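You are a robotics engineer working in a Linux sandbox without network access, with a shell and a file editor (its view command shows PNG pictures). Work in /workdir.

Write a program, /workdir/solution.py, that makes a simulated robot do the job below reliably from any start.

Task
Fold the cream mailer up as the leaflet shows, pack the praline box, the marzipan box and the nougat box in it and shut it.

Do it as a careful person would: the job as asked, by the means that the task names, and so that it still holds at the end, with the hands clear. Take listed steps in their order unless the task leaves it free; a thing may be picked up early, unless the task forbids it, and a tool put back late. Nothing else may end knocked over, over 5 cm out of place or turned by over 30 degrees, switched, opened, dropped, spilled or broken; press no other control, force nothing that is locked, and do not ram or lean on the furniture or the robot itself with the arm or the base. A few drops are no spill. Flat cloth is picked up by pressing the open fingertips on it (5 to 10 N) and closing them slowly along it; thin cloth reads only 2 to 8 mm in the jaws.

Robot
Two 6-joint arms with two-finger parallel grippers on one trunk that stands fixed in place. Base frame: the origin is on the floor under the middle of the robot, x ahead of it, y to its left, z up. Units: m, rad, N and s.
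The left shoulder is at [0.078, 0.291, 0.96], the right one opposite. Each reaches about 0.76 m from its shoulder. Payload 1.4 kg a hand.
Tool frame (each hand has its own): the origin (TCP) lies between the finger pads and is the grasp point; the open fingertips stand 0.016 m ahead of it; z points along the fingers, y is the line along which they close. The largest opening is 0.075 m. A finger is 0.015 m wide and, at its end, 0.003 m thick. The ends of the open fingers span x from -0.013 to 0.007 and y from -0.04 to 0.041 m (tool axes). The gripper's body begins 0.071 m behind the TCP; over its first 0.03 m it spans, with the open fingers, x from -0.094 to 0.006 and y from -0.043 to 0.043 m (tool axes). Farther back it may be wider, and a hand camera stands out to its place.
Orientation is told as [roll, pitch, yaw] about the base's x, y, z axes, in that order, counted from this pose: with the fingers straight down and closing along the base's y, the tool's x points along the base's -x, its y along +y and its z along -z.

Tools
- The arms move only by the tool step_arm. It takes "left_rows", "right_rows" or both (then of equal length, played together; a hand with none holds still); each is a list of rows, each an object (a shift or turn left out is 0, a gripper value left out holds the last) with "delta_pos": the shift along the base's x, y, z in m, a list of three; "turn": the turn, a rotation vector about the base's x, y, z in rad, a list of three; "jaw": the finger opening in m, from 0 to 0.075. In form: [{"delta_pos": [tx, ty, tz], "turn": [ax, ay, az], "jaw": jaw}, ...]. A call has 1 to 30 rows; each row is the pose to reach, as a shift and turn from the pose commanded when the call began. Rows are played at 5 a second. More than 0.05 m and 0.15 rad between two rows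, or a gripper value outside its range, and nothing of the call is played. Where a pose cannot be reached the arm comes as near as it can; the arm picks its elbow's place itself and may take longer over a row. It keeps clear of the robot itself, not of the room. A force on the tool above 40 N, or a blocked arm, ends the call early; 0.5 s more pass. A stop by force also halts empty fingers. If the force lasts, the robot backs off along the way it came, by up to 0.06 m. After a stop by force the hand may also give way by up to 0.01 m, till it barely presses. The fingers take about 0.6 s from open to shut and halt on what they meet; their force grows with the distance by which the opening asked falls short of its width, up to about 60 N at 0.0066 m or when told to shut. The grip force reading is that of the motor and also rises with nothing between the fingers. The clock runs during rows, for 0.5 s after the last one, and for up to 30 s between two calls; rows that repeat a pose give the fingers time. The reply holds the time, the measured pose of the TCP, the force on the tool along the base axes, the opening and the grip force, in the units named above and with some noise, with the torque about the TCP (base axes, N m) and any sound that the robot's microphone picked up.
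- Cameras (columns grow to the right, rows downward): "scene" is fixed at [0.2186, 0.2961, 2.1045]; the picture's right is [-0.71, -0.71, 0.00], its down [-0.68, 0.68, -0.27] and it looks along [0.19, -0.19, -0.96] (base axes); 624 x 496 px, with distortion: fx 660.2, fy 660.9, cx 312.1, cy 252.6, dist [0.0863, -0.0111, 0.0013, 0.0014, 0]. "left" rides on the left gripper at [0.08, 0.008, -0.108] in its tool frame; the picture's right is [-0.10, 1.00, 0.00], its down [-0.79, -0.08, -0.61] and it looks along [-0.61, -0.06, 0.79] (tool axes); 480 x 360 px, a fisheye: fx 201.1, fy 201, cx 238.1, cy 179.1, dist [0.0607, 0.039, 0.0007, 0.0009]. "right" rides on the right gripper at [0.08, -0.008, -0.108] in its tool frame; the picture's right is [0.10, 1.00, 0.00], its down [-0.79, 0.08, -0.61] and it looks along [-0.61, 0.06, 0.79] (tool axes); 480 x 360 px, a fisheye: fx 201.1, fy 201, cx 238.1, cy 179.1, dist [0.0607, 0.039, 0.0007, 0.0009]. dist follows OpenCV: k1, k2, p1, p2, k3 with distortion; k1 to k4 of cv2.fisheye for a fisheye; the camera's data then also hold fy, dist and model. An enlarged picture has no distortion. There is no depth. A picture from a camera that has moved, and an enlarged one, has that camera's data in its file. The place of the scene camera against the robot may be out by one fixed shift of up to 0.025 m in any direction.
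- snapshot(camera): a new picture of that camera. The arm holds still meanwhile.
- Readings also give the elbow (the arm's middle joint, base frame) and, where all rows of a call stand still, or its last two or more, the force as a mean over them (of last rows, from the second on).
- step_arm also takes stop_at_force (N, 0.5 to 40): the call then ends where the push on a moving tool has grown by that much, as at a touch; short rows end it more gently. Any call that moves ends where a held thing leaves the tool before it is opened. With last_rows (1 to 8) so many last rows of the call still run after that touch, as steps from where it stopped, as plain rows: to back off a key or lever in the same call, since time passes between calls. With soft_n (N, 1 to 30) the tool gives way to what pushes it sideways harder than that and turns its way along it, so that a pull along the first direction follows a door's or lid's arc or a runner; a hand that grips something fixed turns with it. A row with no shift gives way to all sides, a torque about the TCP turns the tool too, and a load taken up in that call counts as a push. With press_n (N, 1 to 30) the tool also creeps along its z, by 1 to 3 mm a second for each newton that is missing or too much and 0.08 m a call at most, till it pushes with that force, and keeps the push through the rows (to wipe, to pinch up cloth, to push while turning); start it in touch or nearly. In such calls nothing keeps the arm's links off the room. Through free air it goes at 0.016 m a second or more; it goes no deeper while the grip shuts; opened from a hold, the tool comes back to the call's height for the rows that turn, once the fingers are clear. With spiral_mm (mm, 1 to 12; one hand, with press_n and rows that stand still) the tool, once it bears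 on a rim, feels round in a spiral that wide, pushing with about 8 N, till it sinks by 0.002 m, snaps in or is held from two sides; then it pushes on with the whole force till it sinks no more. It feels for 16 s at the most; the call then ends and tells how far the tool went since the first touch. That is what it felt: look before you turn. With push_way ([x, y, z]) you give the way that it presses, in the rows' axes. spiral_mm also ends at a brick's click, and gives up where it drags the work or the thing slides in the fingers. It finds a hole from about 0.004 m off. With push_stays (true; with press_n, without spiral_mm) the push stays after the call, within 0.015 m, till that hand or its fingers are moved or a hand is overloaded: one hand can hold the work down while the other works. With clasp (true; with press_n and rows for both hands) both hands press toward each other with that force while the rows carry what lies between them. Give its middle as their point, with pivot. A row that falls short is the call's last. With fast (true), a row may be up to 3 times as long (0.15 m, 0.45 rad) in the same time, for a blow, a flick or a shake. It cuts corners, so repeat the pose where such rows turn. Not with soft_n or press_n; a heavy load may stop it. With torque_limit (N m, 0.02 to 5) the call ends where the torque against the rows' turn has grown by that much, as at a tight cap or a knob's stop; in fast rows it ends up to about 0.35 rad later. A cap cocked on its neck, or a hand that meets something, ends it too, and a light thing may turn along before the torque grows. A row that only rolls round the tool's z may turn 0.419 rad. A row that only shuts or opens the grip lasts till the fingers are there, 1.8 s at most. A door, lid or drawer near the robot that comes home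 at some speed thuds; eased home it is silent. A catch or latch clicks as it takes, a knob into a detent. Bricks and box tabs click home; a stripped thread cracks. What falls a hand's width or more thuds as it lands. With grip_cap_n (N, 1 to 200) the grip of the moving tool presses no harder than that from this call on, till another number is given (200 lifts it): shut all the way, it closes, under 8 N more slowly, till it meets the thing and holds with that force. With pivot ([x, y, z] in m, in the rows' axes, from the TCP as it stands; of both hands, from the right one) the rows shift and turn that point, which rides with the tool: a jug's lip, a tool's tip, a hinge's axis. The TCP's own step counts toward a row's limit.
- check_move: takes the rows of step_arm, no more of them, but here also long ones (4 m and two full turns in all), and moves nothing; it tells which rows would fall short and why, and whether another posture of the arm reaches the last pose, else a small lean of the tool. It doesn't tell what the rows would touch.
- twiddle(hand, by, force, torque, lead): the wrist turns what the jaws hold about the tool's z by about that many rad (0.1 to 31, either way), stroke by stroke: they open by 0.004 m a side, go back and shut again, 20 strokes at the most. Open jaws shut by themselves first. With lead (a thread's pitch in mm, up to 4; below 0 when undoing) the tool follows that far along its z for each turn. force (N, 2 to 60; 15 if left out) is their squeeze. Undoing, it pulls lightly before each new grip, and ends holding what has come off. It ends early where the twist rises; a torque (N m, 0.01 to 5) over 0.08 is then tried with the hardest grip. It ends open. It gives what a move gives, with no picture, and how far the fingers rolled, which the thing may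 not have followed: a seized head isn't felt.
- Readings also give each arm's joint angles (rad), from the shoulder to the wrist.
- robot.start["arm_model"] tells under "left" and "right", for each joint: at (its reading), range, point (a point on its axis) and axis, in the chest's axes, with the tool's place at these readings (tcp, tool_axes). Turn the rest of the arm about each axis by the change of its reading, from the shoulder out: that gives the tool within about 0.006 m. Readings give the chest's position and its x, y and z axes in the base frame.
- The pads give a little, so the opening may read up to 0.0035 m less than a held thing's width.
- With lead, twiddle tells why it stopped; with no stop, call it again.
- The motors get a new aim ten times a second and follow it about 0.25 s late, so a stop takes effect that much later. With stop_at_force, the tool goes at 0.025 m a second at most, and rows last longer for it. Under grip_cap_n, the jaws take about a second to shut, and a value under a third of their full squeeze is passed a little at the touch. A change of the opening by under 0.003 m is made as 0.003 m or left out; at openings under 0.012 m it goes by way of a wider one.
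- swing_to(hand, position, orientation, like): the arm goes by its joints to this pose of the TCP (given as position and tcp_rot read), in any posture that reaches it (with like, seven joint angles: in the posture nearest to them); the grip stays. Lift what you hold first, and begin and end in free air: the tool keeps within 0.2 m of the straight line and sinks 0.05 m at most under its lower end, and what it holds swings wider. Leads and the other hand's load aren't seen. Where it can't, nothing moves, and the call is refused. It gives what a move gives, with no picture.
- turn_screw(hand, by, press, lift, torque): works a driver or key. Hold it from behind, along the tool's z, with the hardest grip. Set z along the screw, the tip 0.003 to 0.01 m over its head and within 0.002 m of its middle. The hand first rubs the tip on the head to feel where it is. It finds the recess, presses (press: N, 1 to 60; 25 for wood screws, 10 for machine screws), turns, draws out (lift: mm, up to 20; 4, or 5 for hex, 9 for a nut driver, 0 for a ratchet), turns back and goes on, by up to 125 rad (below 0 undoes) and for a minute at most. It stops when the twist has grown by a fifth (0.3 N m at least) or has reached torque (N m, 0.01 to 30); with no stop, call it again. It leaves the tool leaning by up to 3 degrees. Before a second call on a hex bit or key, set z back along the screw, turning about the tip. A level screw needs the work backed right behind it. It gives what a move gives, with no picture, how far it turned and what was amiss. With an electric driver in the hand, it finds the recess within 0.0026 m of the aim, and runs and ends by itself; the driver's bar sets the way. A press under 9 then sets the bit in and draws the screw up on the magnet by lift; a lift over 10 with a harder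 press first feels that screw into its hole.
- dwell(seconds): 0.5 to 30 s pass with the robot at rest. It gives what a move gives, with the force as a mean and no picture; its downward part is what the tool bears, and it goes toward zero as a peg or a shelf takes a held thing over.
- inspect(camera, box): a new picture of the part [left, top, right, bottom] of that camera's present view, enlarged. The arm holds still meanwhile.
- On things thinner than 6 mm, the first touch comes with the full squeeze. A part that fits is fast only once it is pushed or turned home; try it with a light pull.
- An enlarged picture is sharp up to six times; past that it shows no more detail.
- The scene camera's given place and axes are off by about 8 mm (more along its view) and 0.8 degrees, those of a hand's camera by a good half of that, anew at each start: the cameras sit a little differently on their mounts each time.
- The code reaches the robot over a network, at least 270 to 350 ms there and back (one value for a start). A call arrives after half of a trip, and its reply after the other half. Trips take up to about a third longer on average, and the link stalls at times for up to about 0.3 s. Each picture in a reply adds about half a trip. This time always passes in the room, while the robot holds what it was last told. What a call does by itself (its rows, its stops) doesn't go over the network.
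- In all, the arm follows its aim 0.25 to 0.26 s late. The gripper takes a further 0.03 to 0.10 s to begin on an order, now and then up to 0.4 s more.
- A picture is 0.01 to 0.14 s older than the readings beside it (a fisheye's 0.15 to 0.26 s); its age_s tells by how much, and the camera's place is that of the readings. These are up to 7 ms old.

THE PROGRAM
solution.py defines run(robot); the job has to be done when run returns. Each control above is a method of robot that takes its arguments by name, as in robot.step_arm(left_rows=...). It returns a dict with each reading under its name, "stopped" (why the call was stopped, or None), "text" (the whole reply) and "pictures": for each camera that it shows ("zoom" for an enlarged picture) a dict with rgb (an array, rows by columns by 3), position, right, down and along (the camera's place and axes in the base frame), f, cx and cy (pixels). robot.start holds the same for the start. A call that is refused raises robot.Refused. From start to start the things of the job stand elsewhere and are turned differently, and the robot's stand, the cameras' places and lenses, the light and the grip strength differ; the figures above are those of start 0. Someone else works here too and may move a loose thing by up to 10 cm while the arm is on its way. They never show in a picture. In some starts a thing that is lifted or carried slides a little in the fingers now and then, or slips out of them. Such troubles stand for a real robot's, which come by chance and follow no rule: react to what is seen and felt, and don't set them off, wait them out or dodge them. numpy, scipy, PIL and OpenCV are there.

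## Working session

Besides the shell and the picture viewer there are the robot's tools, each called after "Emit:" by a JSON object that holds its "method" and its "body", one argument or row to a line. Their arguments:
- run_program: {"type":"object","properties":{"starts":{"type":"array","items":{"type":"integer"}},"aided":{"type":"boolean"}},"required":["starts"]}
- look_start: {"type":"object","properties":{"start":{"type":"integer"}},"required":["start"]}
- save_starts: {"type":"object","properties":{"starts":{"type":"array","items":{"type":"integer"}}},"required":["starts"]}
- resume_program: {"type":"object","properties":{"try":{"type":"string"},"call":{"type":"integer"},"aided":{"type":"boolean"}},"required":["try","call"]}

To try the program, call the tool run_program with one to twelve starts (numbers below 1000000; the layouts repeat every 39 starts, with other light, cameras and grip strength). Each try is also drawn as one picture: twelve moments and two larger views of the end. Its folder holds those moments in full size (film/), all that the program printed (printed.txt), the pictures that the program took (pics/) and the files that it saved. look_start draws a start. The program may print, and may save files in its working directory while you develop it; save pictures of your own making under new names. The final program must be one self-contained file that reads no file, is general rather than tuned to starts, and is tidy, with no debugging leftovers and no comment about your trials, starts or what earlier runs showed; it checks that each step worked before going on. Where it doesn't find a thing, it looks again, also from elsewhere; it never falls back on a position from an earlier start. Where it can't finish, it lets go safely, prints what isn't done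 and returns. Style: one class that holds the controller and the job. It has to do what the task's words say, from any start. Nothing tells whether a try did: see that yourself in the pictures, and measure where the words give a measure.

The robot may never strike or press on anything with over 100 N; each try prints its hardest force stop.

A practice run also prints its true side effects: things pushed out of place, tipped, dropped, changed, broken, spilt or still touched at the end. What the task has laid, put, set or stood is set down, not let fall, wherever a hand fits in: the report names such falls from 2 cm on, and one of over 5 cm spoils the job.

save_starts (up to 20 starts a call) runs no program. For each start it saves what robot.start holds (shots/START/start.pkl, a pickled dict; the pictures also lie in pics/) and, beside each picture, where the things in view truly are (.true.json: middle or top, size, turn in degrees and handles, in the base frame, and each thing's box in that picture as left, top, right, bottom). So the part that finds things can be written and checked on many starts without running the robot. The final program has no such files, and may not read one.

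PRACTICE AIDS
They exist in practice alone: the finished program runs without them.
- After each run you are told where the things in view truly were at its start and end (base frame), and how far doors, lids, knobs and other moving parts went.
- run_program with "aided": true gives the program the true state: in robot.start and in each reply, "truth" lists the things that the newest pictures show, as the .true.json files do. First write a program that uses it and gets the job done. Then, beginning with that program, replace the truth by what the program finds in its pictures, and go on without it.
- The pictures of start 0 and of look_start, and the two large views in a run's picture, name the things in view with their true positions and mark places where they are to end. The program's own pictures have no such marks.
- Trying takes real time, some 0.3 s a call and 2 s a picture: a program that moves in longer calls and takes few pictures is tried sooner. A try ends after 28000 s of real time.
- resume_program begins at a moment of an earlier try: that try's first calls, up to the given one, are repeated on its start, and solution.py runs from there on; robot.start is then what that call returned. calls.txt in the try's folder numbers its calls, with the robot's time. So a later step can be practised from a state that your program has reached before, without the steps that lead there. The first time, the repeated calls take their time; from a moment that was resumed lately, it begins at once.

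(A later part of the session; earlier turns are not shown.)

```bash
cd /workdir; sed -n 520,1000p dev/job.py
```

```text
        cv2.circle(free, (int(view["cx"]), int(view["cy"])), int(1.2 * view["f"]), 1, -1)
        for hand in HANDS:
            points = self.body(hand, view["q"] if hand == view["hand"] else self.read_joints(hand), self.reading[hand + "_width"])
            glove, ahead = points[:len(HAND)], unit(points - view["place"]) @ view["axes"][:, 2] > 0
            parts = [HAND_SIDE[:, 1] > 0, HAND_SIDE[:, 1] < 0, (HAND_SIDE[:, 1] == 0) & (HAND[:, 0] < 0.01)]
            parts = [glove[part & ahead[:len(HAND)]] for part in parts]
            if hand != view["hand"]:
                parts += [glove[(HAND[:, 0] > 0.01) & ahead[:len(HAND)]], points[len(HAND):][ahead[len(HAND):]]]
            for part in parts:
                if len(part) > 2:
                    cv2.fillConvexPoly(free, cv2.convexHull(np.int32(project(view, part))), 0)
        return cv2.erode(free, np.ones((7, 7)), borderValue=0)

    def snap(self, camera):
        return self.make_view(camera, self.robot.snapshot(camera=camera)["pictures"][camera])

    def camera_pose(self, view, state):
        hand = view["hand"]
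        place, axes = self.true_pose(hand, view["q"], state)
        twisted = axes @ turn(state[ARM[hand]][12:15])
        return place + axes @ TIP + twisted @ (self.lens[hand][0] - TIP), twisted @ self.lens[hand][1]

    def seat_camera(self, hand, views):
        """Find how the camera sits on the hand from the outline of the open fingers."""
        outline = []
        for s in (1, -1):
            outline += [(6.5, s * (37.5 + np.interp(z, (-40, -11, 16), (18.6, 6.6, 1.9))), z, 0, s, 0.3)
                        for z in range(13, -41, -2)]
            outline += [(np.interp(z, (-21, 0, 16), (-31.6, -18.1, -4.6)), s * 37.5, z, 0, -s, 0)
                        for z in np.arange(13, -21, -1.5)]
            outline += [(6.5, s * y, 14.5, 0, 0, 1) for y in (38.2, 38.5, 38.8, 39.1)]
        points, outward = np.split(np.array(outline) / 1000, 2, axis=1)
        image = np.mean([view["smooth"].max(2) for view in views], 0)
        prior, change = 1 / np.array([0.005] * 3 + [0.004] * 3) ** 2, np.zeros(6)

        def seated(change):
            return self.mount[hand][0] + change[3:], turn(change[:3]) @ self.mount[hand][1]

        def pixels(change, points):
            return project(dict(views[0], **dict(zip(("place", "axes"), seated(change)))), points)

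        shifts = np.stack(np.meshgrid(*[np.arange(-0.018, 0.0181, 0.0015)] * 3), -1).reshape(-1, 1, 3)
        inner, outer = (np.log(sample(image, pixels(change, points + d * outward - shifts)) + 15) for d in (-1.5, 1.5))
        change[3:] = shifts[np.argmax(np.minimum(outer - inner, 0.5).mean(1))]
        for reach in (4, 3, 2, 2):
            seen = pixels(change, points)
            normal, steps = unit(pixels(change, points + outward) - seen), np.arange(-reach - 1, reach + 1.1, 0.25)
            line = sample(image, seen[:, None] + steps[:, None] * normal[:, None])
            rise, steps = line[:, 8:] - line[:, :-8], steps[4:-4]
            best = np.argmax(rise / np.sqrt(line[:, :-8] + 20) * np.exp(-0.5 * (steps / (reach + 1)) ** 2), 1)
            found, clear, scale = seen + steps[best, None] * normal, rise.max(1) > 20, max(reach / 4, 0.4)
            for _ in range(3):
                miss, *nudged = [((pixels(change + d, points) - found) * normal).sum(1)
                                 for d in np.r_[np.zeros((1, 6)), np.eye(6) * 1e-5]]
                jac, weight = (nudged - miss) / 1e-5, clear / (1 + (miss / scale) ** 2) ** 2 / scale ** 2 / 6
                change -= np.linalg.solve(jac * weight @ jac.T + np.diag(prior), jac @ (weight * miss) + prior * change)
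        self.lens[hand] = seated(change)
        return np.mean(clear & (np.abs(miss) < 1))

    def edge_points(self, rots, shifts, eye, pick=slice(None)):
        """The edges of the faces that the eye sees and the outsides of the creases, with their directions along and outward."""
        rot, crease = rots[EDGE_PANEL[pick]], EDGE_CREASE[pick]
        points, along, out = (np.einsum("nij,nj->ni", rot, a[pick]) for a in (EDGE_POINT, EDGE_ALONG, EDGE_OUT))
        points += shifts[EDGE_PANEL[pick]]
        face = rot[:, :, 2] * np.sign(np.einsum("ni,ni->n", rot[:, :, 2], eye - points))[:, None]
        bend = out - np.einsum("nij,nj->ni", rots[PARENTS[EDGE_PANEL[pick]]], EDGE_OUT[pick])
        sharp = np.linalg.norm(bend, axis=1) > 0.6
        face[crease] = out[crease] = unit(bend[crease] + 1e-9)
        return points + HALF_CARD * face, along, out, sharp | ~crease

    @staticmethod
    def crossings(rots, shifts, eye, points):
        """For each panel and point, how far along the line from the eye to the point the panel is met."""
        origin = np.einsum("kji,kj->ki", rots, eye - shifts)[:, None]
        rays = np.einsum("kji,nj->kni", rots, points - eye)
        far = -origin[..., 2] / np.where(np.abs(rays[..., 2]) < 1e-9, 1e-9, rays[..., 2])
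        inside = covered(MASKS, origin[..., :2] + far[..., None] * rays[..., :2], np.arange(len(rots))[:, None])
        return np.where(inside & (far > 0), far, np.inf)

    def edges_in_sight(self, view, state, every=1):
        """Which edges the picture should show, their places, and their pixels and outward directions in it."""
        rots, shifts = self.frames(state)
        pick = np.arange(0, len(EDGE_PANEL), every)
        points, along, out, real = self.edge_points(rots, shifts, view["place"], pick)
        met = self.crossings(rots, shifts, view["place"], points)
        cut = np.flatnonzero(~EDGE_CREASE[pick])
        met[EDGE_PANEL[pick[cut]], cut] = np.inf
        seen = project(view, points)
        tangent = project(view, points + 0.001 * along) - seen
        normal = unit(tangent[:, ::-1] * (1, -1))
        side = ((project(view, points + 0.001 * out) - seen) * normal).sum(1)
        good = real & (met.min(0) > 0.998) & ((np.abs(side) > 0.06) | EDGE_CREASE[pick])
        normal[side < 0] *= -1
        return pick[good], points[good], seen[good], normal[good]

    @staticmethod
    def pixel_values(image, pixels, *index):
        rows, cols = image.shape[-2:]
        return image[index + (np.clip(pixels[..., 1] + 0.5, 0, rows - 1).astype(int), np.clip(pixels[..., 0] + 0.5, 0, cols - 1).astype(int))]

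    def match_edges(self, view, state, reach):
        """The pixels at which the expected edges are found, along their normals, and how many were looked for."""
        pick, _, seen, normal = self.edges_in_sight(view, state)
        free = self.pixel_values(view["free"], seen) > 0
        pick, seen, normal = pick[free], seen[free], normal[free]
        if len(pick) == 0:
            return pick, seen, normal, 0
        steps = np.arange(-reach - 2, reach + 2.1, 0.5)
        pixels = seen[:, None] + steps[:, None] * normal[:, None]
        line = sum(sample(view["smooth"], pixels + d * normal[:, None, ::-1] * (1, -1)) for d in (-1.2, 0, 1.2)) / 3
        blue, steps, index = line[..., 2], steps[2:-2], np.arange(len(pick))
        drop = blue[:, :-4] - blue[:, 4:]
        strength = np.maximum(drop, -0.5 * drop) / (np.maximum(blue[:, :-4], blue[:, 4:]) + 15) * self.pixel_values(view["free"], pixels[:, 2:-2])
        best = np.clip(np.argmax(strength * np.exp(-0.5 * (steps / (reach + 1)) ** 2), 1), 1, len(steps) - 2)
        drop *= np.sign(drop[index, best])[:, None]
        for _ in range(2):
            best = np.clip(best + np.argmax([drop[index, best + d] for d in (-1, 0, 1)], 0) - 1, 1, len(steps) - 2)
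        a, b, c = (drop[index, best + d] for d in (-1, 0, 1))
        offset = steps[best] + 0.5 * np.clip(0.5 * (a - c) / np.minimum(a - 2 * b + c, -1e-3), -1, 1)
        good = strength[index, best] > 0.07
        return pick[good], (seen + offset[:, None] * normal)[good], normal[good], len(pick)

    @staticmethod
    def edge_maps(view, spread):
        """By the direction out of the card and by pixel, how much speaks for an edge within so many pixels."""
        shade, maps = np.log(cv2.GaussianBlur(view["smooth"][..., 2], (0, 0), 0.6) + 15), []
        across, down = (cv2.Sobel(shade, cv2.CV_32F, dx, 1 - dx) / 4 for dx in (1, 0))
        for angle in range(0, 360, 20):
            drop, slant = -across * cosd(angle) - down * sind(angle), np.abs(across * sind(angle) - down * cosd(angle))
            edge = np.float32(np.clip((np.maximum(drop, -0.5 * drop) - 0.8 * slant - 0.03) / 0.22, 0, 1) * view["free"])
            edge = cv2.GaussianBlur(cv2.dilate(edge, cv2.getStructuringElement(cv2.MORPH_ELLIPSE, (2 * spread + 1,) * 2)), (0, 0), spread / 2)
            maps.append((edge - 0.6 * cv2.blur(edge, (41, 41)) - 0.1) * view["free"])
        return np.array(maps)

    def support(self, views, state, moves=np.zeros((1, 2))):
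        """How much the pictures speak for this state, with the mailer shifted by each of these moves."""
        total = 0
        for view in views:
            _, points, _, normal = self.edges_in_sight(view, state, 2)
            ways = np.round(np.arctan2(normal[:, 1], normal[:, 0]) * 9 / np.pi).astype(int) % 18
            total += self.pixel_values(view["maps"], project(view, points + np.c_[moves, 0 * moves[:, 0]][:, None]), ways).sum(1)
        return total

    def search(self, views):
        """Find the place and the loose creases' angles roughly, within what is allowed for them."""
        spread, mean, state = np.sqrt(np.diag(self.cov)), self.state, self.state.copy()

        def around(k, step):
            return mean[k] + step * np.arange(-int(3 * spread[k] / step), int(3 * spread[k] / step) + 1)

        for size, step, angle in ((3, 0.005, 0.06), (2, 0.003, 0.035)):
            for view in views:
                view["maps"] = self.edge_maps(view, size)
            spots, best = np.array(list(product(around(PLACE.start, step), around(PLACE.start + 1, step)))), -np.inf
            yaws = around(PLACE.stop - 1, angle)
            if size == 2:
                spots, yaws = spots[np.abs(spots - state[PLACE][:2]).max(1) < 0.012], yaws[np.abs(yaws - state[PLACE][2]) < 0.12]
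            trial = state.copy()
            for trial[PLACE.stop - 1] in yaws:
                doubt = (((np.c_[spots, np.full(len(spots), trial[PLACE][2])] - mean[PLACE]) / spread[PLACE]) ** 2).sum(1)
                scores = self.support(views, trial, spots - trial[PLACE][:2]) - doubt
                if scores.max() > best:
                    best, state[PLACE] = scores.max(), (*spots[scores.argmax()], trial[PLACE][2])
            for k in FOLD.start + np.flatnonzero(spread[FOLD] > 0.03):
                angles, scores = around(k, angle), []
                for state[k] in angles:
                    scores.append(self.support(views, state)[0] - 0.7 * ((state[k] - mean[k]) / spread[k]) ** 2)
                state[k] = angles[np.argmax(scores)]
        return state

    def edge_system(self, view, state, match):
        """Distances of the model's edges from the matched ones in pixels, and their derivatives."""
        pick, found, normal, _ = match
        rots, shifts = self.frames(state)
        points = self.edge_points(rots, shifts, view["place"], pick)[0]
        seen = project(view, points)
        slope = np.stack([((project(view, points + d) - seen) * normal).sum(1) for d in np.eye(3) * 1e-5], 1) / 1e-5
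        jac = np.zeros((len(pick), len(state)))
        jac[:, PLACE] = np.c_[slope[:, :2], np.cross(points - shifts[0], slope)[:, 2]]
        for k, name in enumerate(NAMES[1:], 1):
            hinge = rots[k] @ np.r_[PANELS[name][1], 0] / 1000 + shifts[k]
            axis = rots[k] @ np.r_[PANELS[name][2], 0]
            jac[:, FOLD.start + k] = np.cross(points - hinge, slope) @ axis * CARRIES[k][EDGE_PANEL[pick]]
        jac[:, ARM[view["hand"]]] = -np.c_[np.cross(points - view["place"], slope), slope] @ view["twists"]
        return ((seen - found) * normal).sum(1), jac

    def camera_twists(self, view, state):
        place, axes = self.camera_pose(view, state)
        moved = [self.camera_pose(view, state + d) for d in np.eye(len(state))[ARM[view["hand"]]] * 1e-4]
        return np.array([np.r_[cv2.Rodrigues(r @ axes.T)[0].ravel(), p - place] for p, r in moved]).T / 1e-4

    def loosen(self, shift, yaw, folds=np.zeros(len(NAMES))):
        """Allow for what may have moved since the last picture, in mm and degrees."""
        self.cov += np.diag(np.r_[np.zeros(PLACE.start), shift / 1000, shift / 1000, np.radians(np.r_[yaw, folds])] ** 2)

    def track(self, views, reaches=(4, 3, 2, 2), start=None):
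        """Refine the whole estimate on these pictures; gives the share of the expected edges that fit."""
        mean, cov = self.state.copy(), self.cov.copy()
        for view in views:
            block = np.arange(len(mean))[ARM[view["hand"]]]
            mean[block[15:]] = cov[block[15:]] = cov[:, block[15:]] = 0
            cov[block, block] += (ARM_SPREAD * np.where(np.arange(21) < 15, 0.02, 1)) ** 2
        state, prior = (mean if start is None else start).copy(), np.linalg.inv(cov)
        for reach in reaches:
            for view in views:
                view["place"], view["axes"] = self.camera_pose(view, state)
                view["twists"] = self.camera_twists(view, state)
            matches, scale = [self.match_edges(view, state, reach) for view in views], max(reach / 4, 0.6)
            for _ in range(3):
                info, pull, misses = prior.copy(), prior @ (state - mean), []
                for view, match in zip(views, matches):
                    view["place"], view["axes"] = self.camera_pose(view, state)
                    miss, jac = self.edge_system(view, state, match)
                    weight = 1 / (1 + (miss / scale) ** 2) ** 2 / (2.5 * scale) ** 2
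                    info += jac.T * weight @ jac
                    pull += jac.T @ (weight * miss)
                    misses.append(miss)
                state -= np.linalg.solve(info, pull)
        self.state, self.cov = state, np.linalg.inv(info)
        return (np.abs(np.concatenate(misses)) < 1).sum() / max(60, sum(match[3] for match in matches))

    def top_view(self, view, height, pitch):
        """The picture as a map of the level plane at this height, where the map is seen, and its points."""
        xs, ys = np.arange(0.06, 0.86, pitch), np.arange(-0.56, 0.72, pitch)
        points = np.stack(np.broadcast_arrays(xs[None], ys[:, None], height), -1)
        pixels, rays = project(view, points), unit(points - view["place"])
        rows, cols = view["rgb"].shape[:2]
        seen = (rays @ view["axes"][:, 2] > 0.35) & (rays[..., 2] < -0.3) & (self.pixel_values(view["free"], pixels) > 0)
        seen &= (pixels > 1).all(-1) & (pixels < (cols - 2, rows - 2)).all(-1)
        return sample(view["smooth"], pixels), seen, points

    def tints(self, view):
        """By pixel, against the table's wood and on a log scale: how light it is in red, and its green and blue against its red."""
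        def split(colour):
            shade = np.log(colour + 12)
< truncated lines 236-254 >
...r[..., 0] + 12)
            seen = cv2.erode(np.uint8(seen & self.off_blank(points) & (np.abs(points[..., 1] - 0.3) < 0.26)), np.ones((7, 3)))[2:]
            rough, count = rough + ((np.abs(shade[2:] - shade[:-2]) > 0.08) * seen).sum(0), count + seen.sum(0)
        share, xs = rough / (count + 10.0), points[0, :, 0]
        steps = [np.minimum(share[k - 6:k], 0.3).mean() - share[k:k + 8].mean() if 0.12 < x < 0.4 else 0 for k, x in enumerate(xs)]
        return max(xs[np.argmax(steps)] * (max(steps) > 0.08), PLATFORM[0][0] + PLATFORM[2][0])

    def find_leaflet(self, view):
        """A block round the leaflet, whose foot is the near side of the largest pale patch beyond the blank, or None."""
        _, seen, points = self.top_view(view, TABLE, 0.004)
        tints = sample(self.tints(view), project(view, points))
        pale = seen & (tints[..., 2] > 0.4) & (tints[..., 0] > -0.3) & self.off_blank(points)
        pale &= (points[..., 0] > self.state[PLACE][0]) & (points[..., 1] > -0.35)
        count, labels, stats, _ = cv2.connectedComponentsWithStats(cv2.morphologyEx(np.uint8(pale), cv2.MORPH_OPEN, np.ones((3, 3))))
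        if count < 2 or stats[1:, cv2.CC_STAT_AREA].max() < 300:
            return None
        patch, feet = points[np.isin(labels, 1 + np.flatnonzero(stats[1:, cv2.CC_STAT_AREA] >= 300))], []
        for yaw in np.radians(np.arange(-40, 41)):
            turned = patch @ turn(UP * yaw)
            feet.append((yaw, turned[turned[:, 0] < np.percentile(turned[:, 0], 0.5) + 0.012]))
        yaw, foot = max(feet, key=lambda foot: len(foot[1]))
        low, high = foot.min(0), foot.max(0)
        return turn(UP * yaw) @ (low[0] + 0.1, (low[1] + high[1]) / 2, TABLE), yaw, np.array([0.1, (high[1] - low[1]) / 2 + 0.02, 0.3])

    def treat_evidence(self, view, name):
        """By pixel, how much its colour is that of this treat's box."""
        def above(value, limit, width):
            return np.clip((value - limit) / width + 0.5, 0, 1)

        light, green, blue = np.moveaxis(self.tints(view), -1, 0)
        weight = np.float32(view["free"]) * (blue < 0.3) + 1e-3
        light = light - cv2.blur(light * weight, (91, 91)) / cv2.blur(weight, (91, 91))
        if name == "nougat box":
            return above(green, 0.2, 0.2) * above(green - 0.7 * blue, -0.04, 0.16)
        if name == "marzipan box":
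            return above(-green, 0.08, 0.12) * above(-blue, 0.25, 0.3) * above(light, -0.15, 0.2)
        return above(-light, 0.28, 0.3) * above(-blue, -0.3, 0.2) * above(-green, -0.02, 0.1)

    def search_treat(self, view, name, height):
        """Best match of a treat box's top at this height with the patches of its colour: score, place and turn."""
        pitch, half = 0.004, TREATS[name]
        _, seen, points = self.top_view(view, height, pitch)
        evidence = np.float32(sample(self.treat_evidence(view, name), project(view, points)))
        evidence = np.where(seen, evidence, np.float32(0.3))
        offsets, best = np.stack(np.meshgrid(*[np.arange(-16, 17) * pitch] * 2), -1), (0.0, points[0, 0], 0.0)
        for yaw in np.radians(np.arange(0, 180, 10)):
            spots = offsets @ turn(UP * yaw)[:2, :2]
            beyond = np.abs(spots) - half[:2]
            shapes = [(beyond < 0).all(-1)] + [(beyond[..., k] > 0.009) & (beyond[..., k] < 0.022) & (beyond[..., 1 - k] < 0) & (s * spots[..., k] > 0)
                                               for k in (0, 1) for s in (1, -1)]
            inside, *sides = (cv2.filter2D(evidence, -1, np.float32(shape / shape.sum())) for shape in shapes)
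            score = (inside - np.max(sides, 0)) * (points[..., 0] > self.table_edge) * (points[..., 1] > -0.5)
            row, col = np.unravel_index(score.argmax(), score.shape)
            if score[row, col] > best[0]:
                best = (float(score[row, col]), points[row, col], yaw)
        return best

    def fit_treat(self, views, name, centre, yaw):
        """Refine a treat box's place and turn by its outline; gives them, and how clear the outline is."""
        corners = np.array(list(product((-1, 1), repeat=3))) * TREATS[name]
        maps = [cv2.morphologyEx(np.float32(self.treat_evidence(view, name)), cv2.MORPH_CLOSE, np.ones((3, 3))) for view in views]
        for step, band in ((0.004, 4), (0.002, 2.5), (0.001, 1.5), (0.0005, 1.5)):
            moves, total, count = np.array(list(product(range(-3, 4), repeat=3))) * (step, step, 20 * step), 0, 0
            for view, evidence in zip(views, maps):
                solid = corners @ turn(UP * yaw).T
                hull = solid[cv2.convexHull(np.float32(project(view, centre + solid)), returnPoints=False)[:, 0]]
                points = np.concatenate([np.linspace(a, b, 2 + int(np.linalg.norm(b - a) / 0.004))[1:-1] for a, b in zip(hull, np.roll(hull, -1, 0))])
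                seen = project(view, centre + points)
                along = np.concatenate([np.diff(seen, axis=0), seen[:1] - seen[-1:]])
                normal = unit(along[:, ::-1] * (1, -1))
                normal *= np.sign(((seen - seen.mean(0)) * normal).sum(1))[:, None]
                shown = self.pixel_values(view["free"], seen) > 0
                spun = (points[:, 0] + 1j * points[:, 1]) * np.exp(1j * moves[:, 2:]) + moves[:, :2] @ [[1], [1j]]
                pixels = project(view, centre + np.stack(np.broadcast_arrays(spun.real, spun.imag, points[:, 2]), -1))
                inside, outside = (sum(sample(evidence, pixels + s * part * band * normal) for part in (0.5, 1.2)) / 2 for s in (-1, 1))
                total, count = total + (inside - outside) @ shown, count + max(shown.sum(), 0.4 * len(shown))
            best = np.argmax(total)
            centre, yaw = centre + np.r_[moves[best, :2], 0], yaw + moves[best, 2]
        return total[best] / count, centre, yaw

    def search_blank(self, view, near=None):
        """Best match of the blank's outline with the pale card on the wood, anywhere or near a place: score and place."""
        pitch, size = 0.005, 65
        colour, seen, points = self.top_view(view, TABLE, pitch)
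        pale = np.log((colour[..., 2] + 6) / (colour[..., 0] + 6))
        seen &= colour.max(-1) > 60
        if seen.sum() < 2000:
            return 0.0, np.zeros(3)
        low, high = np.percentile(pale[seen], (20, 85))
        middle = low + max(0.5 * (high - low), 0.3)
        evidence = np.float32(np.clip((pale - middle) / 0.15, -1, 1) * seen)
        evidence = cv2.copyMakeBorder(evidence, size, size, size, size, cv2.BORDER_CONSTANT)
        offsets = np.stack(np.meshgrid(*[np.arange(-size, size + 1) * pitch] * 2), -1)
        best = (0.0, np.zeros(3))
        allowed = True if near is None else np.linalg.norm(points[..., :2] - near[:2], axis=-1) < 0.08
        for yaw in np.radians(np.arange(-180, 180, 4)) if near is None else near[2] + np.radians(np.arange(-16, 17, 2)):
            card = np.uint8(covered(BLANK, offsets @ turn(UP * yaw)[:2, :2]))
            around = cv2.dilate(card, np.ones((11, 11))) - card
            rim = card - cv2.erode(card, np.ones((11, 11)))
            inside = cv2.matchTemplate(evidence, np.float32((card + 2 * rim) / (card + 2 * rim).sum()), cv2.TM_CCORR)
            outside = cv2.matchTemplate(evidence, np.float32(around / around.sum()), cv2.TM_CCORR)
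            score = np.maximum(inside, 0) * np.maximum(-outside, 0) * allowed
            row, col = np.unravel_index(score.argmax(), score.shape)
            if score[row, col] > best[0]:
                best = (float(score[row, col]), np.r_[points[row, col, :2], yaw])
        return best

    # ---- keeping clear ----

    def scene(self, folds, place=None, tip=("front", 0.0)):
        """The panels' frames with these crease angles, at this place, with the floor tipped up about a crease."""
        state = self.state.copy()
        state[PLACE] = state[PLACE] if place is None else place
        for name, angle in folds.items():
            state[FOLD][NAMES.index(name)] = np.radians(angle)
        (rots, shifts), k = self.frames(state), NAMES.index(tip[0])
        hinge, rot = rots[0] @ HINGES[k] + shifts[0], turn(-np.radians(tip[1]) * rots[0] @ AXES[k])
        return rot @ rots, hinge + (shifts - hinge) @ rot.T

    def body(self, hand, q, jaw):
        """Points on the hand and the forearm."""
        place, axes = self.true_pose(hand, q)
        joints = self.forward(hand, q)[2]
        centres = np.r_[np.linspace(joints[2], joints[3], 6), joints[4:]]
        return np.r_[place + (HAND + jaw * HAND_SIDE) @ axes.T, (centres[:, None] + 0.042 * BALL).reshape(-1, 3)]

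    def obstacle(self, hand):
        return cKDTree(self.body(hand, self.last[hand]["q"], self.last[hand]["jaw"]))

    def room(self, points, scene, touch, other, least=-np.inf):
        """The least spare distance in mm, up to a roomy one. touch tells, by panel, how much of the fingers may meet it."""
        (rots, shifts), reach = scene, FROM_TIP[:len(points)]
        spare = min(ROOMY, (points[reach >= touch.get("table", 0), 2].min() - TABLE) * 1000 - 4)
        if other is not None and spare >= least:
            spare = min(spare, other.query(points[::2], eps=0.1, distance_upper_bound=(22 + ROOMY) / 1000)[0].min() * 1000 - 22)
        if spare < least:
            return spare
        heights = points @ rots[:, :, 2].T - (shifts * rots[:, :, 2]).sum(1)
        near, panel = np.nonzero((np.abs(heights) < (5 + ROOMY) / 1000) & (reach[:, None] >= [touch.get(name, 0) for name in NAMES]))
        local = np.einsum("ni,nij->nj", points[near] - shifts[panel], rots[panel])
        spare = np.hypot(look_up(GAPS, local, panel) / 2, local[:, 2] * 1000).min(initial=spare + 5) - 5
        low, high = points.min(0) - 0.025, points.max(0) + 0.025
        for name, (centre, yaw, half) in self.blocks.items():
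            extent = np.abs(frame := turn(UP * yaw)) @ half
            if (centre + extent > low).all() and (centre - extent < high).all():
                beyond = np.abs(frame.T @ (points[reach >= touch.get(name, 0)] - centre).T) - half[:, None]
                spare = min(spare, beyond.max(0).min() * 1000 - (3 if name in TREATS else 8))
        return spare

    def slack(self, hand, q):
        """How far the joints are from their stops, on a scale like that of the room."""
        limits = self.chain[hand]["limits"]
        return 70 * (np.minimum(q - limits[:, 0], limits[:, 1] - q) - (0.1, 0.1, 0.2, 0.08, 0.15, 0.08)).min()

    def rehearse(self, hand, aims, other=None, least=0.0):
        """The spare room at each aim, up to the first that cannot be taken, and the arm's points there."""
        q, spares, bodies, least, before = self.chain[hand]["rest"], [], [], max(least, 0), None
        for aim in aims:
            place = aim["point"] - aim["axes"] @ aim["at"]
            glove = place + (HAND + aim["jaw"] * HAND_SIDE) @ aim["axes"].T
            if aim["axes"][2, 2] > 0.35 or self.room(glove, aim["scene"], aim.get("touch", {}), other, least) < least:
                break
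            q, possible = self.joints_for(hand, place, aim["axes"], q)
            if not possible or self.slack(hand, q) < 0:
                break
            points = self.body(hand, q, aim["jaw"])
            steps = [points]
            if aim["scene"] is before:
                steps += list(np.linspace(bodies[-1], points, 2 + int(np.abs(points - bodies[-1]).max() / 0.011))[1:-1])
            spare, before = min(self.room(step, aim["scene"], aim.get("touch", {}), other) for step in steps), aim["scene"]
            if spare < 0:
                break
            spares.append(min(spare, self.slack(hand, q)))
            bodies.append(points)
        return spares, bodies

    def go_to(self, hand, aim):
        """Bring the hand to the aim through free air, by the shortest way that is clear."""
        def detours(axes):
            return [np.zeros(3), 0.06 * UP, -0.06 * axes[:, 2], 0.13 * UP, 0.08 * UP - 0.09 * axes[:, 2]]

        place, axes = self.true_pose(hand, self.last[hand]["q"])
        scene, other, best = self.scene({}), self.obstacle(OTHER[hand]), (np.inf, [dict(aim, swing=True)])
        middle = (place + aim["point"]) / 2
        vias = [None] + [np.array([middle[0] + x, middle[1] - SIGN[hand] * y, TABLE + z]) for x, y, z in VIAS]
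        for via, (rise, fall) in product(vias, sorted(product(detours(axes), detours(aim["axes"])), key=np.linalg.norm)):
            if best[0] < 3 or via is not None and np.linalg.norm([rise, fall]) > 0.1:
                continue
            way = [dict(point=place + axes @ TIP + rise)] * bool(rise.any())
            way += [] if via is None else [dict(point=via, axes=self.leant(hand, via), swing=True)]
            way += [dict(aim, point=aim["point"] + fall, swing=True)] + [aim] * bool(fall.any())
            try:
                rows = self.plan(hand, way, 30)
            except Setback:
                continue
            joints, cost = np.concatenate([np.linspace(a["q"], b["q"], 3)[1:] for a, b in zip(rows, rows[1:])]), 0.01 * len(rows)
            for i, q in enumerate(joints):
                wanted = min(1.5 * i, 1.5 * (len(joints) - 1 - i), 9)
                cost += max(0, wanted - self.room(self.body(hand, q, rows[1 + i // 2]["jaw"]), scene, aim.get("touch", {}) if wanted < 9 else {}, other))
                if cost > best[0]:
                    break
            else:
                best = (cost, way)
        if best[0] > 40: print('  tight way', hand, round(best[0], 0))
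        self.travel({hand: best[1]})

    def vantage(self, hand, target, far, ahead, aside, spin=0):
        """An aim from which the open hand looks at the target from so far off, back and outward by about these angles, or None."""
        across, scene = unit(np.cross(target - self.chain[hand]["points"][0], UP)), self.scene({})
        for lean, squint in sorted(product((0, 8, -8, 16, -16, 24, -24, 32, 40), (0, 12, 24, 34)), key=lambda way: np.hypot(way[0], way[1] / 2)):
            line, axes = (turn(across * np.radians(lean)) @ turn(np.radians([SIGN[hand] * angle, -ahead, 0]))
                          @ turn(UP * np.radians(SIGN[hand] * spin)) @ DOWNWARD for angle in (aside, max(aside - squint, 0)))
            aim = dict(point=target - far * line[:, 2], axes=axes, at=TIP, jaw=0.075, scene=scene)
            if aim["point"][2] > TABLE + 0.08 and sum(self.rehearse(hand, [aim], self.obstacle(OTHER[hand]))[0]) > 8:
                return aim
        return None

    def park(self, hand, first=0):
        """Stand off to the hand's own side, with the camera on the mailer."""
        rots, shifts = self.scene({})
        middle = ((rots[EDGE_PANEL] @ EDGE_POINT[..., None])[..., 0] + shifts[EDGE_PANEL]).mean(0)
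        for way in (PARKS * 2)[first:]:
            aim = self.vantage(hand, middle, *way)
            if aim:
                return self.go_to(hand, aim)
        raise Setback(f"the {hand} hand finds no place to look from")

    # ---- keeping track of things ----
```

```bash
cd /workdir; sed -n 1000,1400p dev/job.py
```

```text
    # ---- keeping track of things ----

    def survey(self):
        """Find the blank, learn each arm's errors from pictures of it, and find what stands round it."""
        self.travel({hand: [self.lookout(0.3, -0.4 * SIGN[hand], 0)] for hand in HANDS})
        for hand in HANDS:
            self.calibrate(hand)
        self.take_bearings(self.snap("left"))
        views = []
        for spot in ((0.31, 0.3, -4), (0.4, 0.17, 35)):
            self.travel({"left": [self.lookout(*spot)]})
            views.append(self.snap("left"))
        self.table_edge = self.find_table_edge(views)
        leaflet = self.find_leaflet(views[-1])
        if leaflet:
            self.blocks["leaflet"] = leaflet
        self.park("left")
        for name in TREATS:
            if name not in self.blocks:
                self.find_treat(name)
        frame = turn(UP * self.blocks["marzipan box"][1])
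        spots = np.array([self.blocks[name][0] for name in TREATS]) @ frame
        self.blocks["board"] = (frame @ np.r_[(spots.min(0) + spots.max(0))[:2] / 2, TABLE + BOARD / 2], self.blocks["marzipan box"][1],
                                np.r_[np.ptp(spots, axis=0)[:2] / 2 + (0.043, 0.07), BOARD / 2])
        self.look()

    @staticmethod
    def lookout(x, y, lean):
        return dict(point=np.array([x, y, TABLE + 0.25]), axes=turn(np.radians([0, -lean, 0])) @ DOWNWARD, jaw=0.075, swing=True)

    def overview(self):
        """Roughly where the flat blank lies, by the scene camera or else by the left hand's."""
        found = []
        for spot in [None] + LOOKOUTS:
            if spot:
                self.travel({"left": [self.lookout(*spot)], "right": [self.lookout(0.3, -0.4, 0)]})
            found += [self.search_blank(self.snap(camera)) for camera in (("scene", "left") if spot else ("scene",))]
            score, place = max(found, key=lambda result: result[0])
            print('blank', round(score, 2), g(place * [1000, 1000, 57.3]), end=' ')
            if score > 0.3 - 0.03 * len(found):
                return place
        raise Setback("the mailer is nowhere to be seen")

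    def calibrate(self, hand):
        """Picture the flat blank from several postures of the arm, until it has lain still meanwhile and the pictures fit."""
        for _ in range(4):
            self.state[PLACE] = before = self.overview()
            views = []
            for way in SURVEY_WAYS:
                aim = self.vantage(hand, self.world(np.array([0, 50, 0])) - (0.02, 0.04 * SIGN[hand], 0), *way)
                if aim:
                    self.go_to(hand, aim)
                    views.append(self.snap(hand))
            self.park(hand)
            views.insert(0, self.snap(hand))
            if self.apart(before, self.overview()) < 0.02:
                print(hand, len(views), 'seat', round(self.seat_camera(hand, views), 2), end=' ')
                self.loosen(50, 20)
                for _ in range(2):
                    views = [view for view in views if not self.take_bearings(view)]
                print()
                if len(views) < 3:
                    return
        raise Setback(f"the {hand} hand's pictures do not fit the blank")

    def take_bearings(self, view):
        """Refine the estimate on a picture of the flat blank, however far off the arm's errors still put it."""
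        view["place"], view["axes"] = self.camera_pose(view, self.state)
        (score, place), before, start = self.search_blank(view, self.state[PLACE]), (self.state.copy(), self.cov.copy()), self.state.copy()
        if score > 0.1:
            start[PLACE] = place
        fit = self.track([view], (16, 10, 6, 4, 2.5, 2), start)
        print(f'{score:.2f}/{fit:.2f}', end=' ')
        if fit < 0.5:
            self.state, self.cov = before
        return fit >= 0.5

    @staticmethod
    def apart(first, second):
        """How far two places of the mailer put its parts from each other."""
        return np.linalg.norm(np.r_[first[:2] - second[:2], 0.12 * wrapped(first[2] - second[2])])

    def locate(self, views):
        """Find the mailer's place and creases in these pictures, whether or not the last step came off. Gives the fit."""
        expected, found = (self.state.copy(), self.cov.copy()), []
        free = np.array([name not in self.latched for name in NAMES]) & ~self.led()
        change = (self.state[FOLD] - self.seen) * free
        doubt = np.maximum(np.abs(change) / 2.5, np.radians(np.where(free, 5, 2.5)) * (np.abs(self.state[FOLD]) > 0.1))
        doubt = np.sqrt(np.maximum(doubt ** 2 - np.diag(self.cov)[FOLD], 0)) * [name not in self.latched for name in NAMES]
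        chained = np.abs(change[PARENTS]).max() > 0.45
        for shift, yaw, share in ((6, 3, 1.0), (36, 10, 0.8)):
            for undone in (0, 0.5, 1) if chained else (0,):
                self.state, self.cov = expected[0].copy(), expected[1].copy()
                self.state[FOLD] -= undone * change
                self.loosen(shift, yaw, np.degrees(doubt))
                fit = self.track(views, start=self.search(views))
                found.append((share * self.support(views, self.state)[0] - 8 * (undone > 0), fit, self.state, self.cov))
            _, fit, self.state, self.cov = max(found, key=lambda result: result[0])
            if fit > 0.55:
                break
        if fit < 0.3:
            self.state, self.cov = expected
            return fit
        self.seen = self.state[FOLD].copy()
        self.rests.update({name: self.fold(name) for name, led in zip(NAMES, self.led()) if not led})
        rots, shifts = self.scene({})
        for hand, (name, _) in self.held.items():
            (place, axes), k = self.true_pose(hand, self.last[hand]["q"]), NAMES.index(name)
            self.held[hand] = name, ((place + axes @ TIP - shifts[k]) @ rots[k], rots[k].T @ axes)
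        return fit

    def led(self):
        """Which creases lie between the floor and a pinched panel."""
        return CARRIES[:, [NAMES.index(name) for name, _ in self.held.values()]].any(1)

    def glance(self, hand):
        """Check on the mailer from where the hand is."""
        expected = self.state[PLACE].copy()
        if self.locate([self.snap(hand)]) < 0.2 or self.apart(expected, self.state[PLACE]) > 0.025:
            raise Setback("the mailer is not where it was")

    def look(self):
        """Stand off with the free hands and see how the mailer is, from elsewhere if need be."""
        free = sorted(set(HANDS) - set(self.held), key=lambda hand: self.pose(hand)[0][2])
        for first in range(len(PARKS)):
            for hand in free:
                self.park(hand, first)
            if self.locate([self.snap(hand) for hand in free]) > 0.3:
                return
            self.loosen(20, 8, [10 * (name not in self.latched and abs(self.fold(name)) > 6) for name in NAMES])
        raise Setback("the mailer cannot be made out")

    def spot_treat(self, view, name):
        """Note where this picture shows a treat's box, if it does."""
        score, centre, yaw = self.search_treat(view, name, TABLE + 0.022)
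        old = self.blocks.get(name)
        moved = old is not None and np.linalg.norm((centre - old[0])[:2]) > 0.02
        height = TABLE + TREATS[name][2] + BOARD * (not moved) if moved or old is None else old[0][2]
        clear, centre, yaw = self.fit_treat([view], name, np.r_[centre[:2], height], yaw)
        print(f'{name[:3]} {score:.2f}/{clear:.2f}', end=' ')
        if score > 0.3 and clear > 0.35:
            self.blocks[name] = (centre, yaw, np.array(TREATS[name]))
            return True
        return False

    def find_treat(self, name):
        """Look for a treat's box where it was seen last, then all over the table; the other loose ones are noted too."""
        spots = [self.blocks[name][0][:2]] if name in self.blocks else []
        for x, y in spots + SEARCH_SPOTS:
            aim = self.vantage("right", np.array([x, y, TABLE]), 0.23, 12, 0)
            if aim:
                self.go_to("right", aim)
                view = self.snap("right")
                seen = [other for other in TREATS if other not in self.packed and self.spot_treat(view, other)]
                if name in seen:
                    return
        raise Setback(f"the {name} is nowhere to be seen")

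    # ---- ways of handling the card ----

    def course(self, *stops, step=8):
        """Crease angles in small steps from the present ones through the stops."""
        path = [{name: self.fold(name) for stop in stops for name in stop}]
        for stop in stops:
            start = path[-1]
            count = 1 + int(max(abs(angle - start[name]) for name, angle in stop.items()) / step)
            path += [{name: angle + (stop.get(name, angle) - angle) * (i + 1) / count for name, angle in start.items()}
                     for i in range(count)]
        return path

    def at_rest(self, path):
        """Where the creases spring back to after this course."""
        rests = {name: self.rests[name] for name in path[0]}
        for folds in path:
            for name, angle in folds.items():
                way = np.sign(angle - rests[name])
                if abs(angle - rests[name]) > ELASTIC:
                    rests[name] = way * max(way * rests[name], min(way * KEPT * (angle - way * ELASTIC), way * angle - ELASTIC))
        return rests

    def effort(self, name, aim, folds, rests, press):
        """The force and torque at a pinch that hold the creases bent and press the floor on the table."""
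        (rots, shifts), point, rows, wanted = aim["scene"], aim["point"], [], []
        for k in np.flatnonzero(CARRIES[1:, NAMES.index(name)]) + 1:
            hinge, axis = rots[k] @ HINGES[k] + shifts[k], rots[k] @ AXES[k]
            rows.append(np.r_[np.cross(axis, point - hinge), axis] / 0.01)
            bent = folds.get(NAMES[k], self.fold(NAMES[k])) - rests.get(NAMES[k], self.rests[NAMES[k]])
            wanted.append(SPRING[k] * np.radians(np.clip(bent, -YIELD, YIELD)) / 0.01)
        on_floor = np.block([[rots[0].T, np.zeros((3, 3))], [np.cross(rots[0].T, point - shifts[0]), rots[0].T]])
        spread = np.array([2, 2, 2, 0.25, 0.5, 0.15])
        rows = np.r_[rows, on_floor / spread[:, None], np.eye(6)[3:] / 0.4]
        return np.linalg.lstsq(rows, np.r_[wanted, 0, 0, -press / spread[2], np.zeros(6)])[0]

    @staticmethod
    def grasp(spot, into, side):
        """A pinch on the flat blank: the fingertips' spot and the tool's axes."""
        across = side * np.cross(UP, into)
        return np.array(spot), np.c_[across, np.cross(into, across), into]

    def pinches(self, name):
        """Ways to pinch a panel."""
        if name == "lid":
            for s, angle, v, side in product((1, -1), (0, 6, 12, 24, 36), (0.161, 0.169, 0.177), (1, -1)):
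                yield self.grasp((s * 0.068, v, 0), (-s * cosd(angle), -sind(angle), 0), side)
            return
        _, hinge, axis, outline = PANELS[name]
        outline, mask = np.array(outline) / 1000, MASKS[NAMES.index(name)]
        centre, out = (outline.min(0) + outline.max(0)) / 2, np.array([-axis[1], axis[0]])
        for angle in np.arange(-105, 106, 7.5):
            into = -turn(UP * np.radians(angle)) @ np.r_[out, 0]
            across = np.cross(UP, into)
            for share in (0, -0.14, 0.14, -0.28, 0.28):
                line = centre + across[:2] * share * np.ptp(outline @ across[:2]) - np.outer(np.arange(120) / 1000, into[:2])
                spot = line[np.argmin(covered(mask, line))] + 0.021 * into[:2]
                if covered(mask, spot + 0.008 * BALL[:, :2]).all() and (spot - np.array(hinge) / 1000) @ out > 0.018:
                    yield from (self.grasp(np.r_[spot, 0], into, side) for side in (1, -1))

    @staticmethod
    def on_panel(name, grasp, scene, jaw=0.0, back=0.0, **more):
        """An aim that rides with a panel, `back` behind the grasp along the fingers."""
        (spot, grip), rot, shift = grasp, scene[0][NAMES.index(name)], scene[1][NAMES.index(name)]
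        return dict(point=rot @ (spot - back * grip[:, 2]) + shift, axes=rot @ grip, at=TIP, jaw=jaw, scene=scene,
                    touch=dict.fromkeys([name] + [side + " wing" for side in HANDS if name == "lid"], 72), **more)

    def find_hold(self, hand, bodies, scenes, spots):
        """Aims for pressing the card down with the shut fingers, clear of the other arm's way."""
        other, best = cKDTree(np.concatenate(bodies + [self.obstacle(OTHER[hand]).data])), (-np.inf, None)
        for spot in spots:
            touch = {name: 14 for name, mask in zip(NAMES, MASKS) if covered(mask, np.array(spot) / 1000 + 0.02 * BALL[:, :2]).any()}
            touch["table"] = 14
            point = self.world(np.r_[spot, 4.0])
            away = (point - self.chain[hand]["points"][0])[:2]
            for way in HOLD_WAYS:
                cost = np.linalg.norm(np.subtract(spot, spots[0])) / 8 + max(0, np.hypot(*way[1:]) - 12) / 2.5
                axes = self.basis() @ self.attitude(*way)
                if 12 - cost <= best[0] or np.linalg.norm(away - 0.2 * axes[:2, 2]) > 0.52:
                    continue
                aim = dict(point=point, axes=axes, at=TIP, jaw=0.0, touch=touch)
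                aims = [dict(aim, scene=scene) for scene in scenes[::-1]] + [dict(aim, point=point + h * UP, scene=scenes[0]) for h in (0.02, 0.05)]
                spares = self.rehearse(hand, aims, other, best[0] + cost)[0]
                if len(spares) == len(aims) and min(spares) - cost > best[0]:
                    best = (min(spares) - cost, aim)
        if best[1] is None:
            raise Setback(f"the {hand} hand finds no spot to hold the mailer down")
        return best[1]

    def press(self, hand, aim, force):
        self.go_to(hand, dict(aim, point=aim["point"] + 0.05 * UP))
        self.move({hand: [dict(aim, point=aim["point"] + 0.01 * UP), dict(aim, load=np.r_[-force * UP, 0, 0, 0], pace=4)]}, 15)

    def let_go(self, *hands):
        """Take pressing fingers off the card."""
        tips = {hand: place + axes @ TIP for hand in hands for place, axes in [self.pose(hand)]}
        self.move({hand: [dict(point=tip + 0.004 * UP), dict(point=tip + 0.05 * UP)] for hand, tip in tips.items()}, 15)

    def plan_grip(self, hand, name, start, scenes, bodies):
        """The roomiest pinch on this panel that the hand can keep through the scenes, clear of the other arm's way."""
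        other, best = cKDTree(np.concatenate(bodies + [np.zeros((1, 3))])), (0.0, None)
        for grasp in self.pinches(name):
            spares, bodies = self.rehearse(hand, [self.on_panel(name, grasp, scene, 0.003) for scene in scenes], other)
            come = len(spares) == len(scenes) and self.bodies(hand, [self.on_panel(name, grasp, start, OPEN, back) for back in (0, 0.022, self.clear_of(name))])
            if come:
                best = max(best, (min(come[0], *spares) + 300 * min(0.065, other.query(bodies[0])[0].min()), grasp), key=lambda way: way[0])
        if best[1] is None:
            raise Setback(f"the {hand} hand cannot take the {name}")
        return best[1]

    @staticmethod
    def clear_of(name):
        """How far behind a pinch the fingers are clear of the card."""
        return 0.085 if name == "lid" else 0.045

    def pinch(self, hand, name, grasp):
        self.go_to(hand, self.on_panel(name, grasp, self.scene({}), OPEN, self.clear_of(name)))
        self.glance(hand)
        scene = self.scene({})
        self.steer(hand, [self.on_panel(name, grasp, scene, OPEN, back) for back in (self.clear_of(name), 0)], pace=12)
        self.held[hand] = name, grasp
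        self.move({hand: [self.on_panel(name, grasp, scene, 0.008, rows=3, ease=True), self.on_panel(name, grasp, scene, rows=5)]}, trimmed=True)
        self.check_pinch(hand)

    def gripping(self, hand):
        return self.reading[hand + "_width"] > 0.001

    def check_pinch(self, hand):
        if not self.gripping(hand):
            raise Setback(f"the {hand} hand does not have the {self.held[hand][0]}")

    def holding(self, hand, scene, press=0.0, **more):
        return self.on_panel(*self.held[hand], scene, load=np.r_[-press * UP, 0, 0, 0], **more)

    def lead(self, hand, path, press=0.0, stay=0):
        """Lead the creases along the course by the pinched panel, and stay at its end for so many seconds."""
        (name, grasp), aims = self.held[hand], []
        for count, folds in enumerate(path, 1):
            aim = self.on_panel(name, grasp, self.scene(folds), folds=folds)
            aims.append(dict(aim, load=self.effort(name, aim, folds, self.at_rest(path[:count]), press)))
        self.move({hand: aims + [dict(aims[-1], rows=2 + 5 * stay)]}, 10)
        self.rests.update(self.at_rest(path))
        self.check_pinch(hand)

    def relax(self, hand):
        """Ease the creases back to where they rest."""
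        self.lead(hand, self.course({name: self.rests[name] for name, led in zip(NAMES, self.led()) if led}))

    def tow(self, hand, goal):
        """Draw the mailer over the table by the pinched panel."""
        places = self.route(goal)
        aims = [self.on_panel(*self.held[hand], self.scene({}, place)) for place in places]
        self.move({hand: aims + [dict(aims[-1], rows=2)]}, 15)
        self.state[PLACE] = places[-1]
        self.check_pinch(hand)

    def release(self, hand):
        (name, grasp), scene = self.held.pop(hand), self.scene({})
        self.move({hand: [self.on_panel(name, grasp, scene, OPEN, rows=4), self.on_panel(name, grasp, scene, OPEN, self.clear_of(name))]}, 12)

    # ---- moving the mailer ----

    def leeway(self, places):
        """For each place of the mailer, how far it keeps from the things round it, in mm."""
        card = self.edge_points(*self.scene({}, np.zeros(3)), UP, slice(None, None, 4))[0]
        points = (card[:, 0] + 1j * card[:, 1]) * np.exp(1j * places[:, 2:]) + places[:, :2] @ [[1], [1j]]
        spare = (np.minimum(points.real.mean(1) - 0.02, places[:, 0] + 0.03) - self.table_edge) * 1000
        for centre, yaw, half in self.blocks.values():
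            near = (points - centre[:2] @ [1, 1j]) * np.exp(-1j * yaw)
            beside = np.maximum(np.abs(near.real) - half[0], np.abs(near.imag) - half[1])
            spare = np.minimum(spare, np.maximum(beside, card[:, 2] - centre[2] - half[2]).min(1) * 1000)
        return spare

    def suppose(self, places, plan):
        """The first of these places at which the plan can be made, and that plan."""
        state, last = self.state.copy(), dict(self.last)
        for place in places:
            self.state[PLACE] = place
            try:
                return place, plan()
            except Setback:
                continue
            finally:
                self.state, self.last = state.copy(), dict(last)
        raise Setback("the hands find no place where they can work on the mailer")

    def places_near(self, x, y, yaw, inset=0.06):
        """Free places for the standing mailer, so far in from the table's edge; the nearest to this one first."""
        steps = np.array(list(product((0, -0.025, 0.025, -0.05), (0, 0.04, -0.04, 0.08, 0.12, 0.16, 0.2), (0, -10, 10, -20))))
        steps = steps[np.argsort(np.linalg.norm(steps / (0.025, 0.05, 9), axis=1), kind="stable")]
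        places = (steps + (x, y, yaw)) * (1, 1, np.pi / 180)
        return places[(self.leeway(places) > 15) & (places[:, 0] > self.table_edge + inset)][:14]

    def flat_places(self):
        """Free places at which the right hand reaches the wing and can lead it over; the best first."""
        wanted = np.clip(self.table_edge + 0.07, 0.335, 0.365)
        places = np.array([(x, y, np.radians(-107 - (x - 0.325) * 200)) for x in np.arange(0.315, 0.38, 0.01) for y in np.arange(0.16, 0.33, 0.02)])
        cost = np.hypot(2 * (places[:, 0] - wanted), places[:, 1] - 0.2) + 0.01 * np.maximum(25 - self.leeway(places), 0)
        return places[np.argsort(cost)[:8]]

    def arrange(self, plan, places):
        """Make the plan, after bringing the mailer to the first of the places that allows it if it cannot be made here."""
        for _ in range(10):
            try:
                return self.suppose([self.state[PLACE].copy()], plan)[1]
            except Setback:
                self.bring(self.suppose(places(), plan)[0])
                self.look()
        raise Setback("the mailer does not come to where the hands can work on it")

    def bring(self, goal):
        """Take the mailer toward this place: by a wall or wing if one can be pinched, else by pressing on it."""
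        scenes = [self.scene({}, place) for place in self.route(goal)[::-4]]
        ways = list(product(["front"] * (self.fold("front") > 50) + [side + " wing" for side in HANDS if self.fold("back") > 20], HANDS))
        for name, hand in ways:
            try:
                grasp = self.plan_grip(hand, name, self.scene({}), scenes, [])
            except Setback:
                continue
            self.pinch(hand, name, grasp)
            self.tow(hand, goal)
            return self.release(hand)
        self.slide(self.route(goal))

    def route(self, goal):
        """Places in small steps from the blank's present one to the goal, round what is in the way."""
        start, best = self.state[PLACE].copy(), (np.inf, None)
        start[2] = goal[2] + wrapped(start[2] - goal[2])
        parts = np.linspace(0, 1, 13)[1:, None]
        for *shift, share in [(0, 0, 0.5)] + list(product(np.arange(-0.12, 0.121, 0.04), np.arange(-0.08, 0.161, 0.04), (0, 0.25, 0.5, 0.75, 1))):
            via = np.r_[(start[:2] + goal[:2]) / 2 + shift, start[2] + share * (goal[2] - start[2])]
            places = np.r_[[start], start + parts * (via - start), via + parts * (goal - via)]
            length = np.cumsum(np.r_[0, np.linalg.norm(np.diff(places, axis=0) * (1, 1, 0.15), axis=1)])
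            if length[-1] < best[0]:
                spare = self.leeway(places)
                cost = length[-1] + 0.02 * np.maximum(min(25, spare[0], spare[-1]) - 3 - spare, 0).max()
                steps = np.linspace(0, length[-1], 2 + int(length[-1] / 0.012))
                if cost < best[0]:
                    best = (cost, np.array([np.interp(steps, length, column) for column in places.T]).T)
        return best[1]

    def slide(self, places, force=8.0):
        """Press the blank with both hands and draw it along as many of the places as they can follow."""
        spots = np.stack(np.meshgrid(np.arange(-0.2, 0.21, 0.02), np.arange(-0.1, 0.27, 0.02)), -1).reshape(-1, 2)
```

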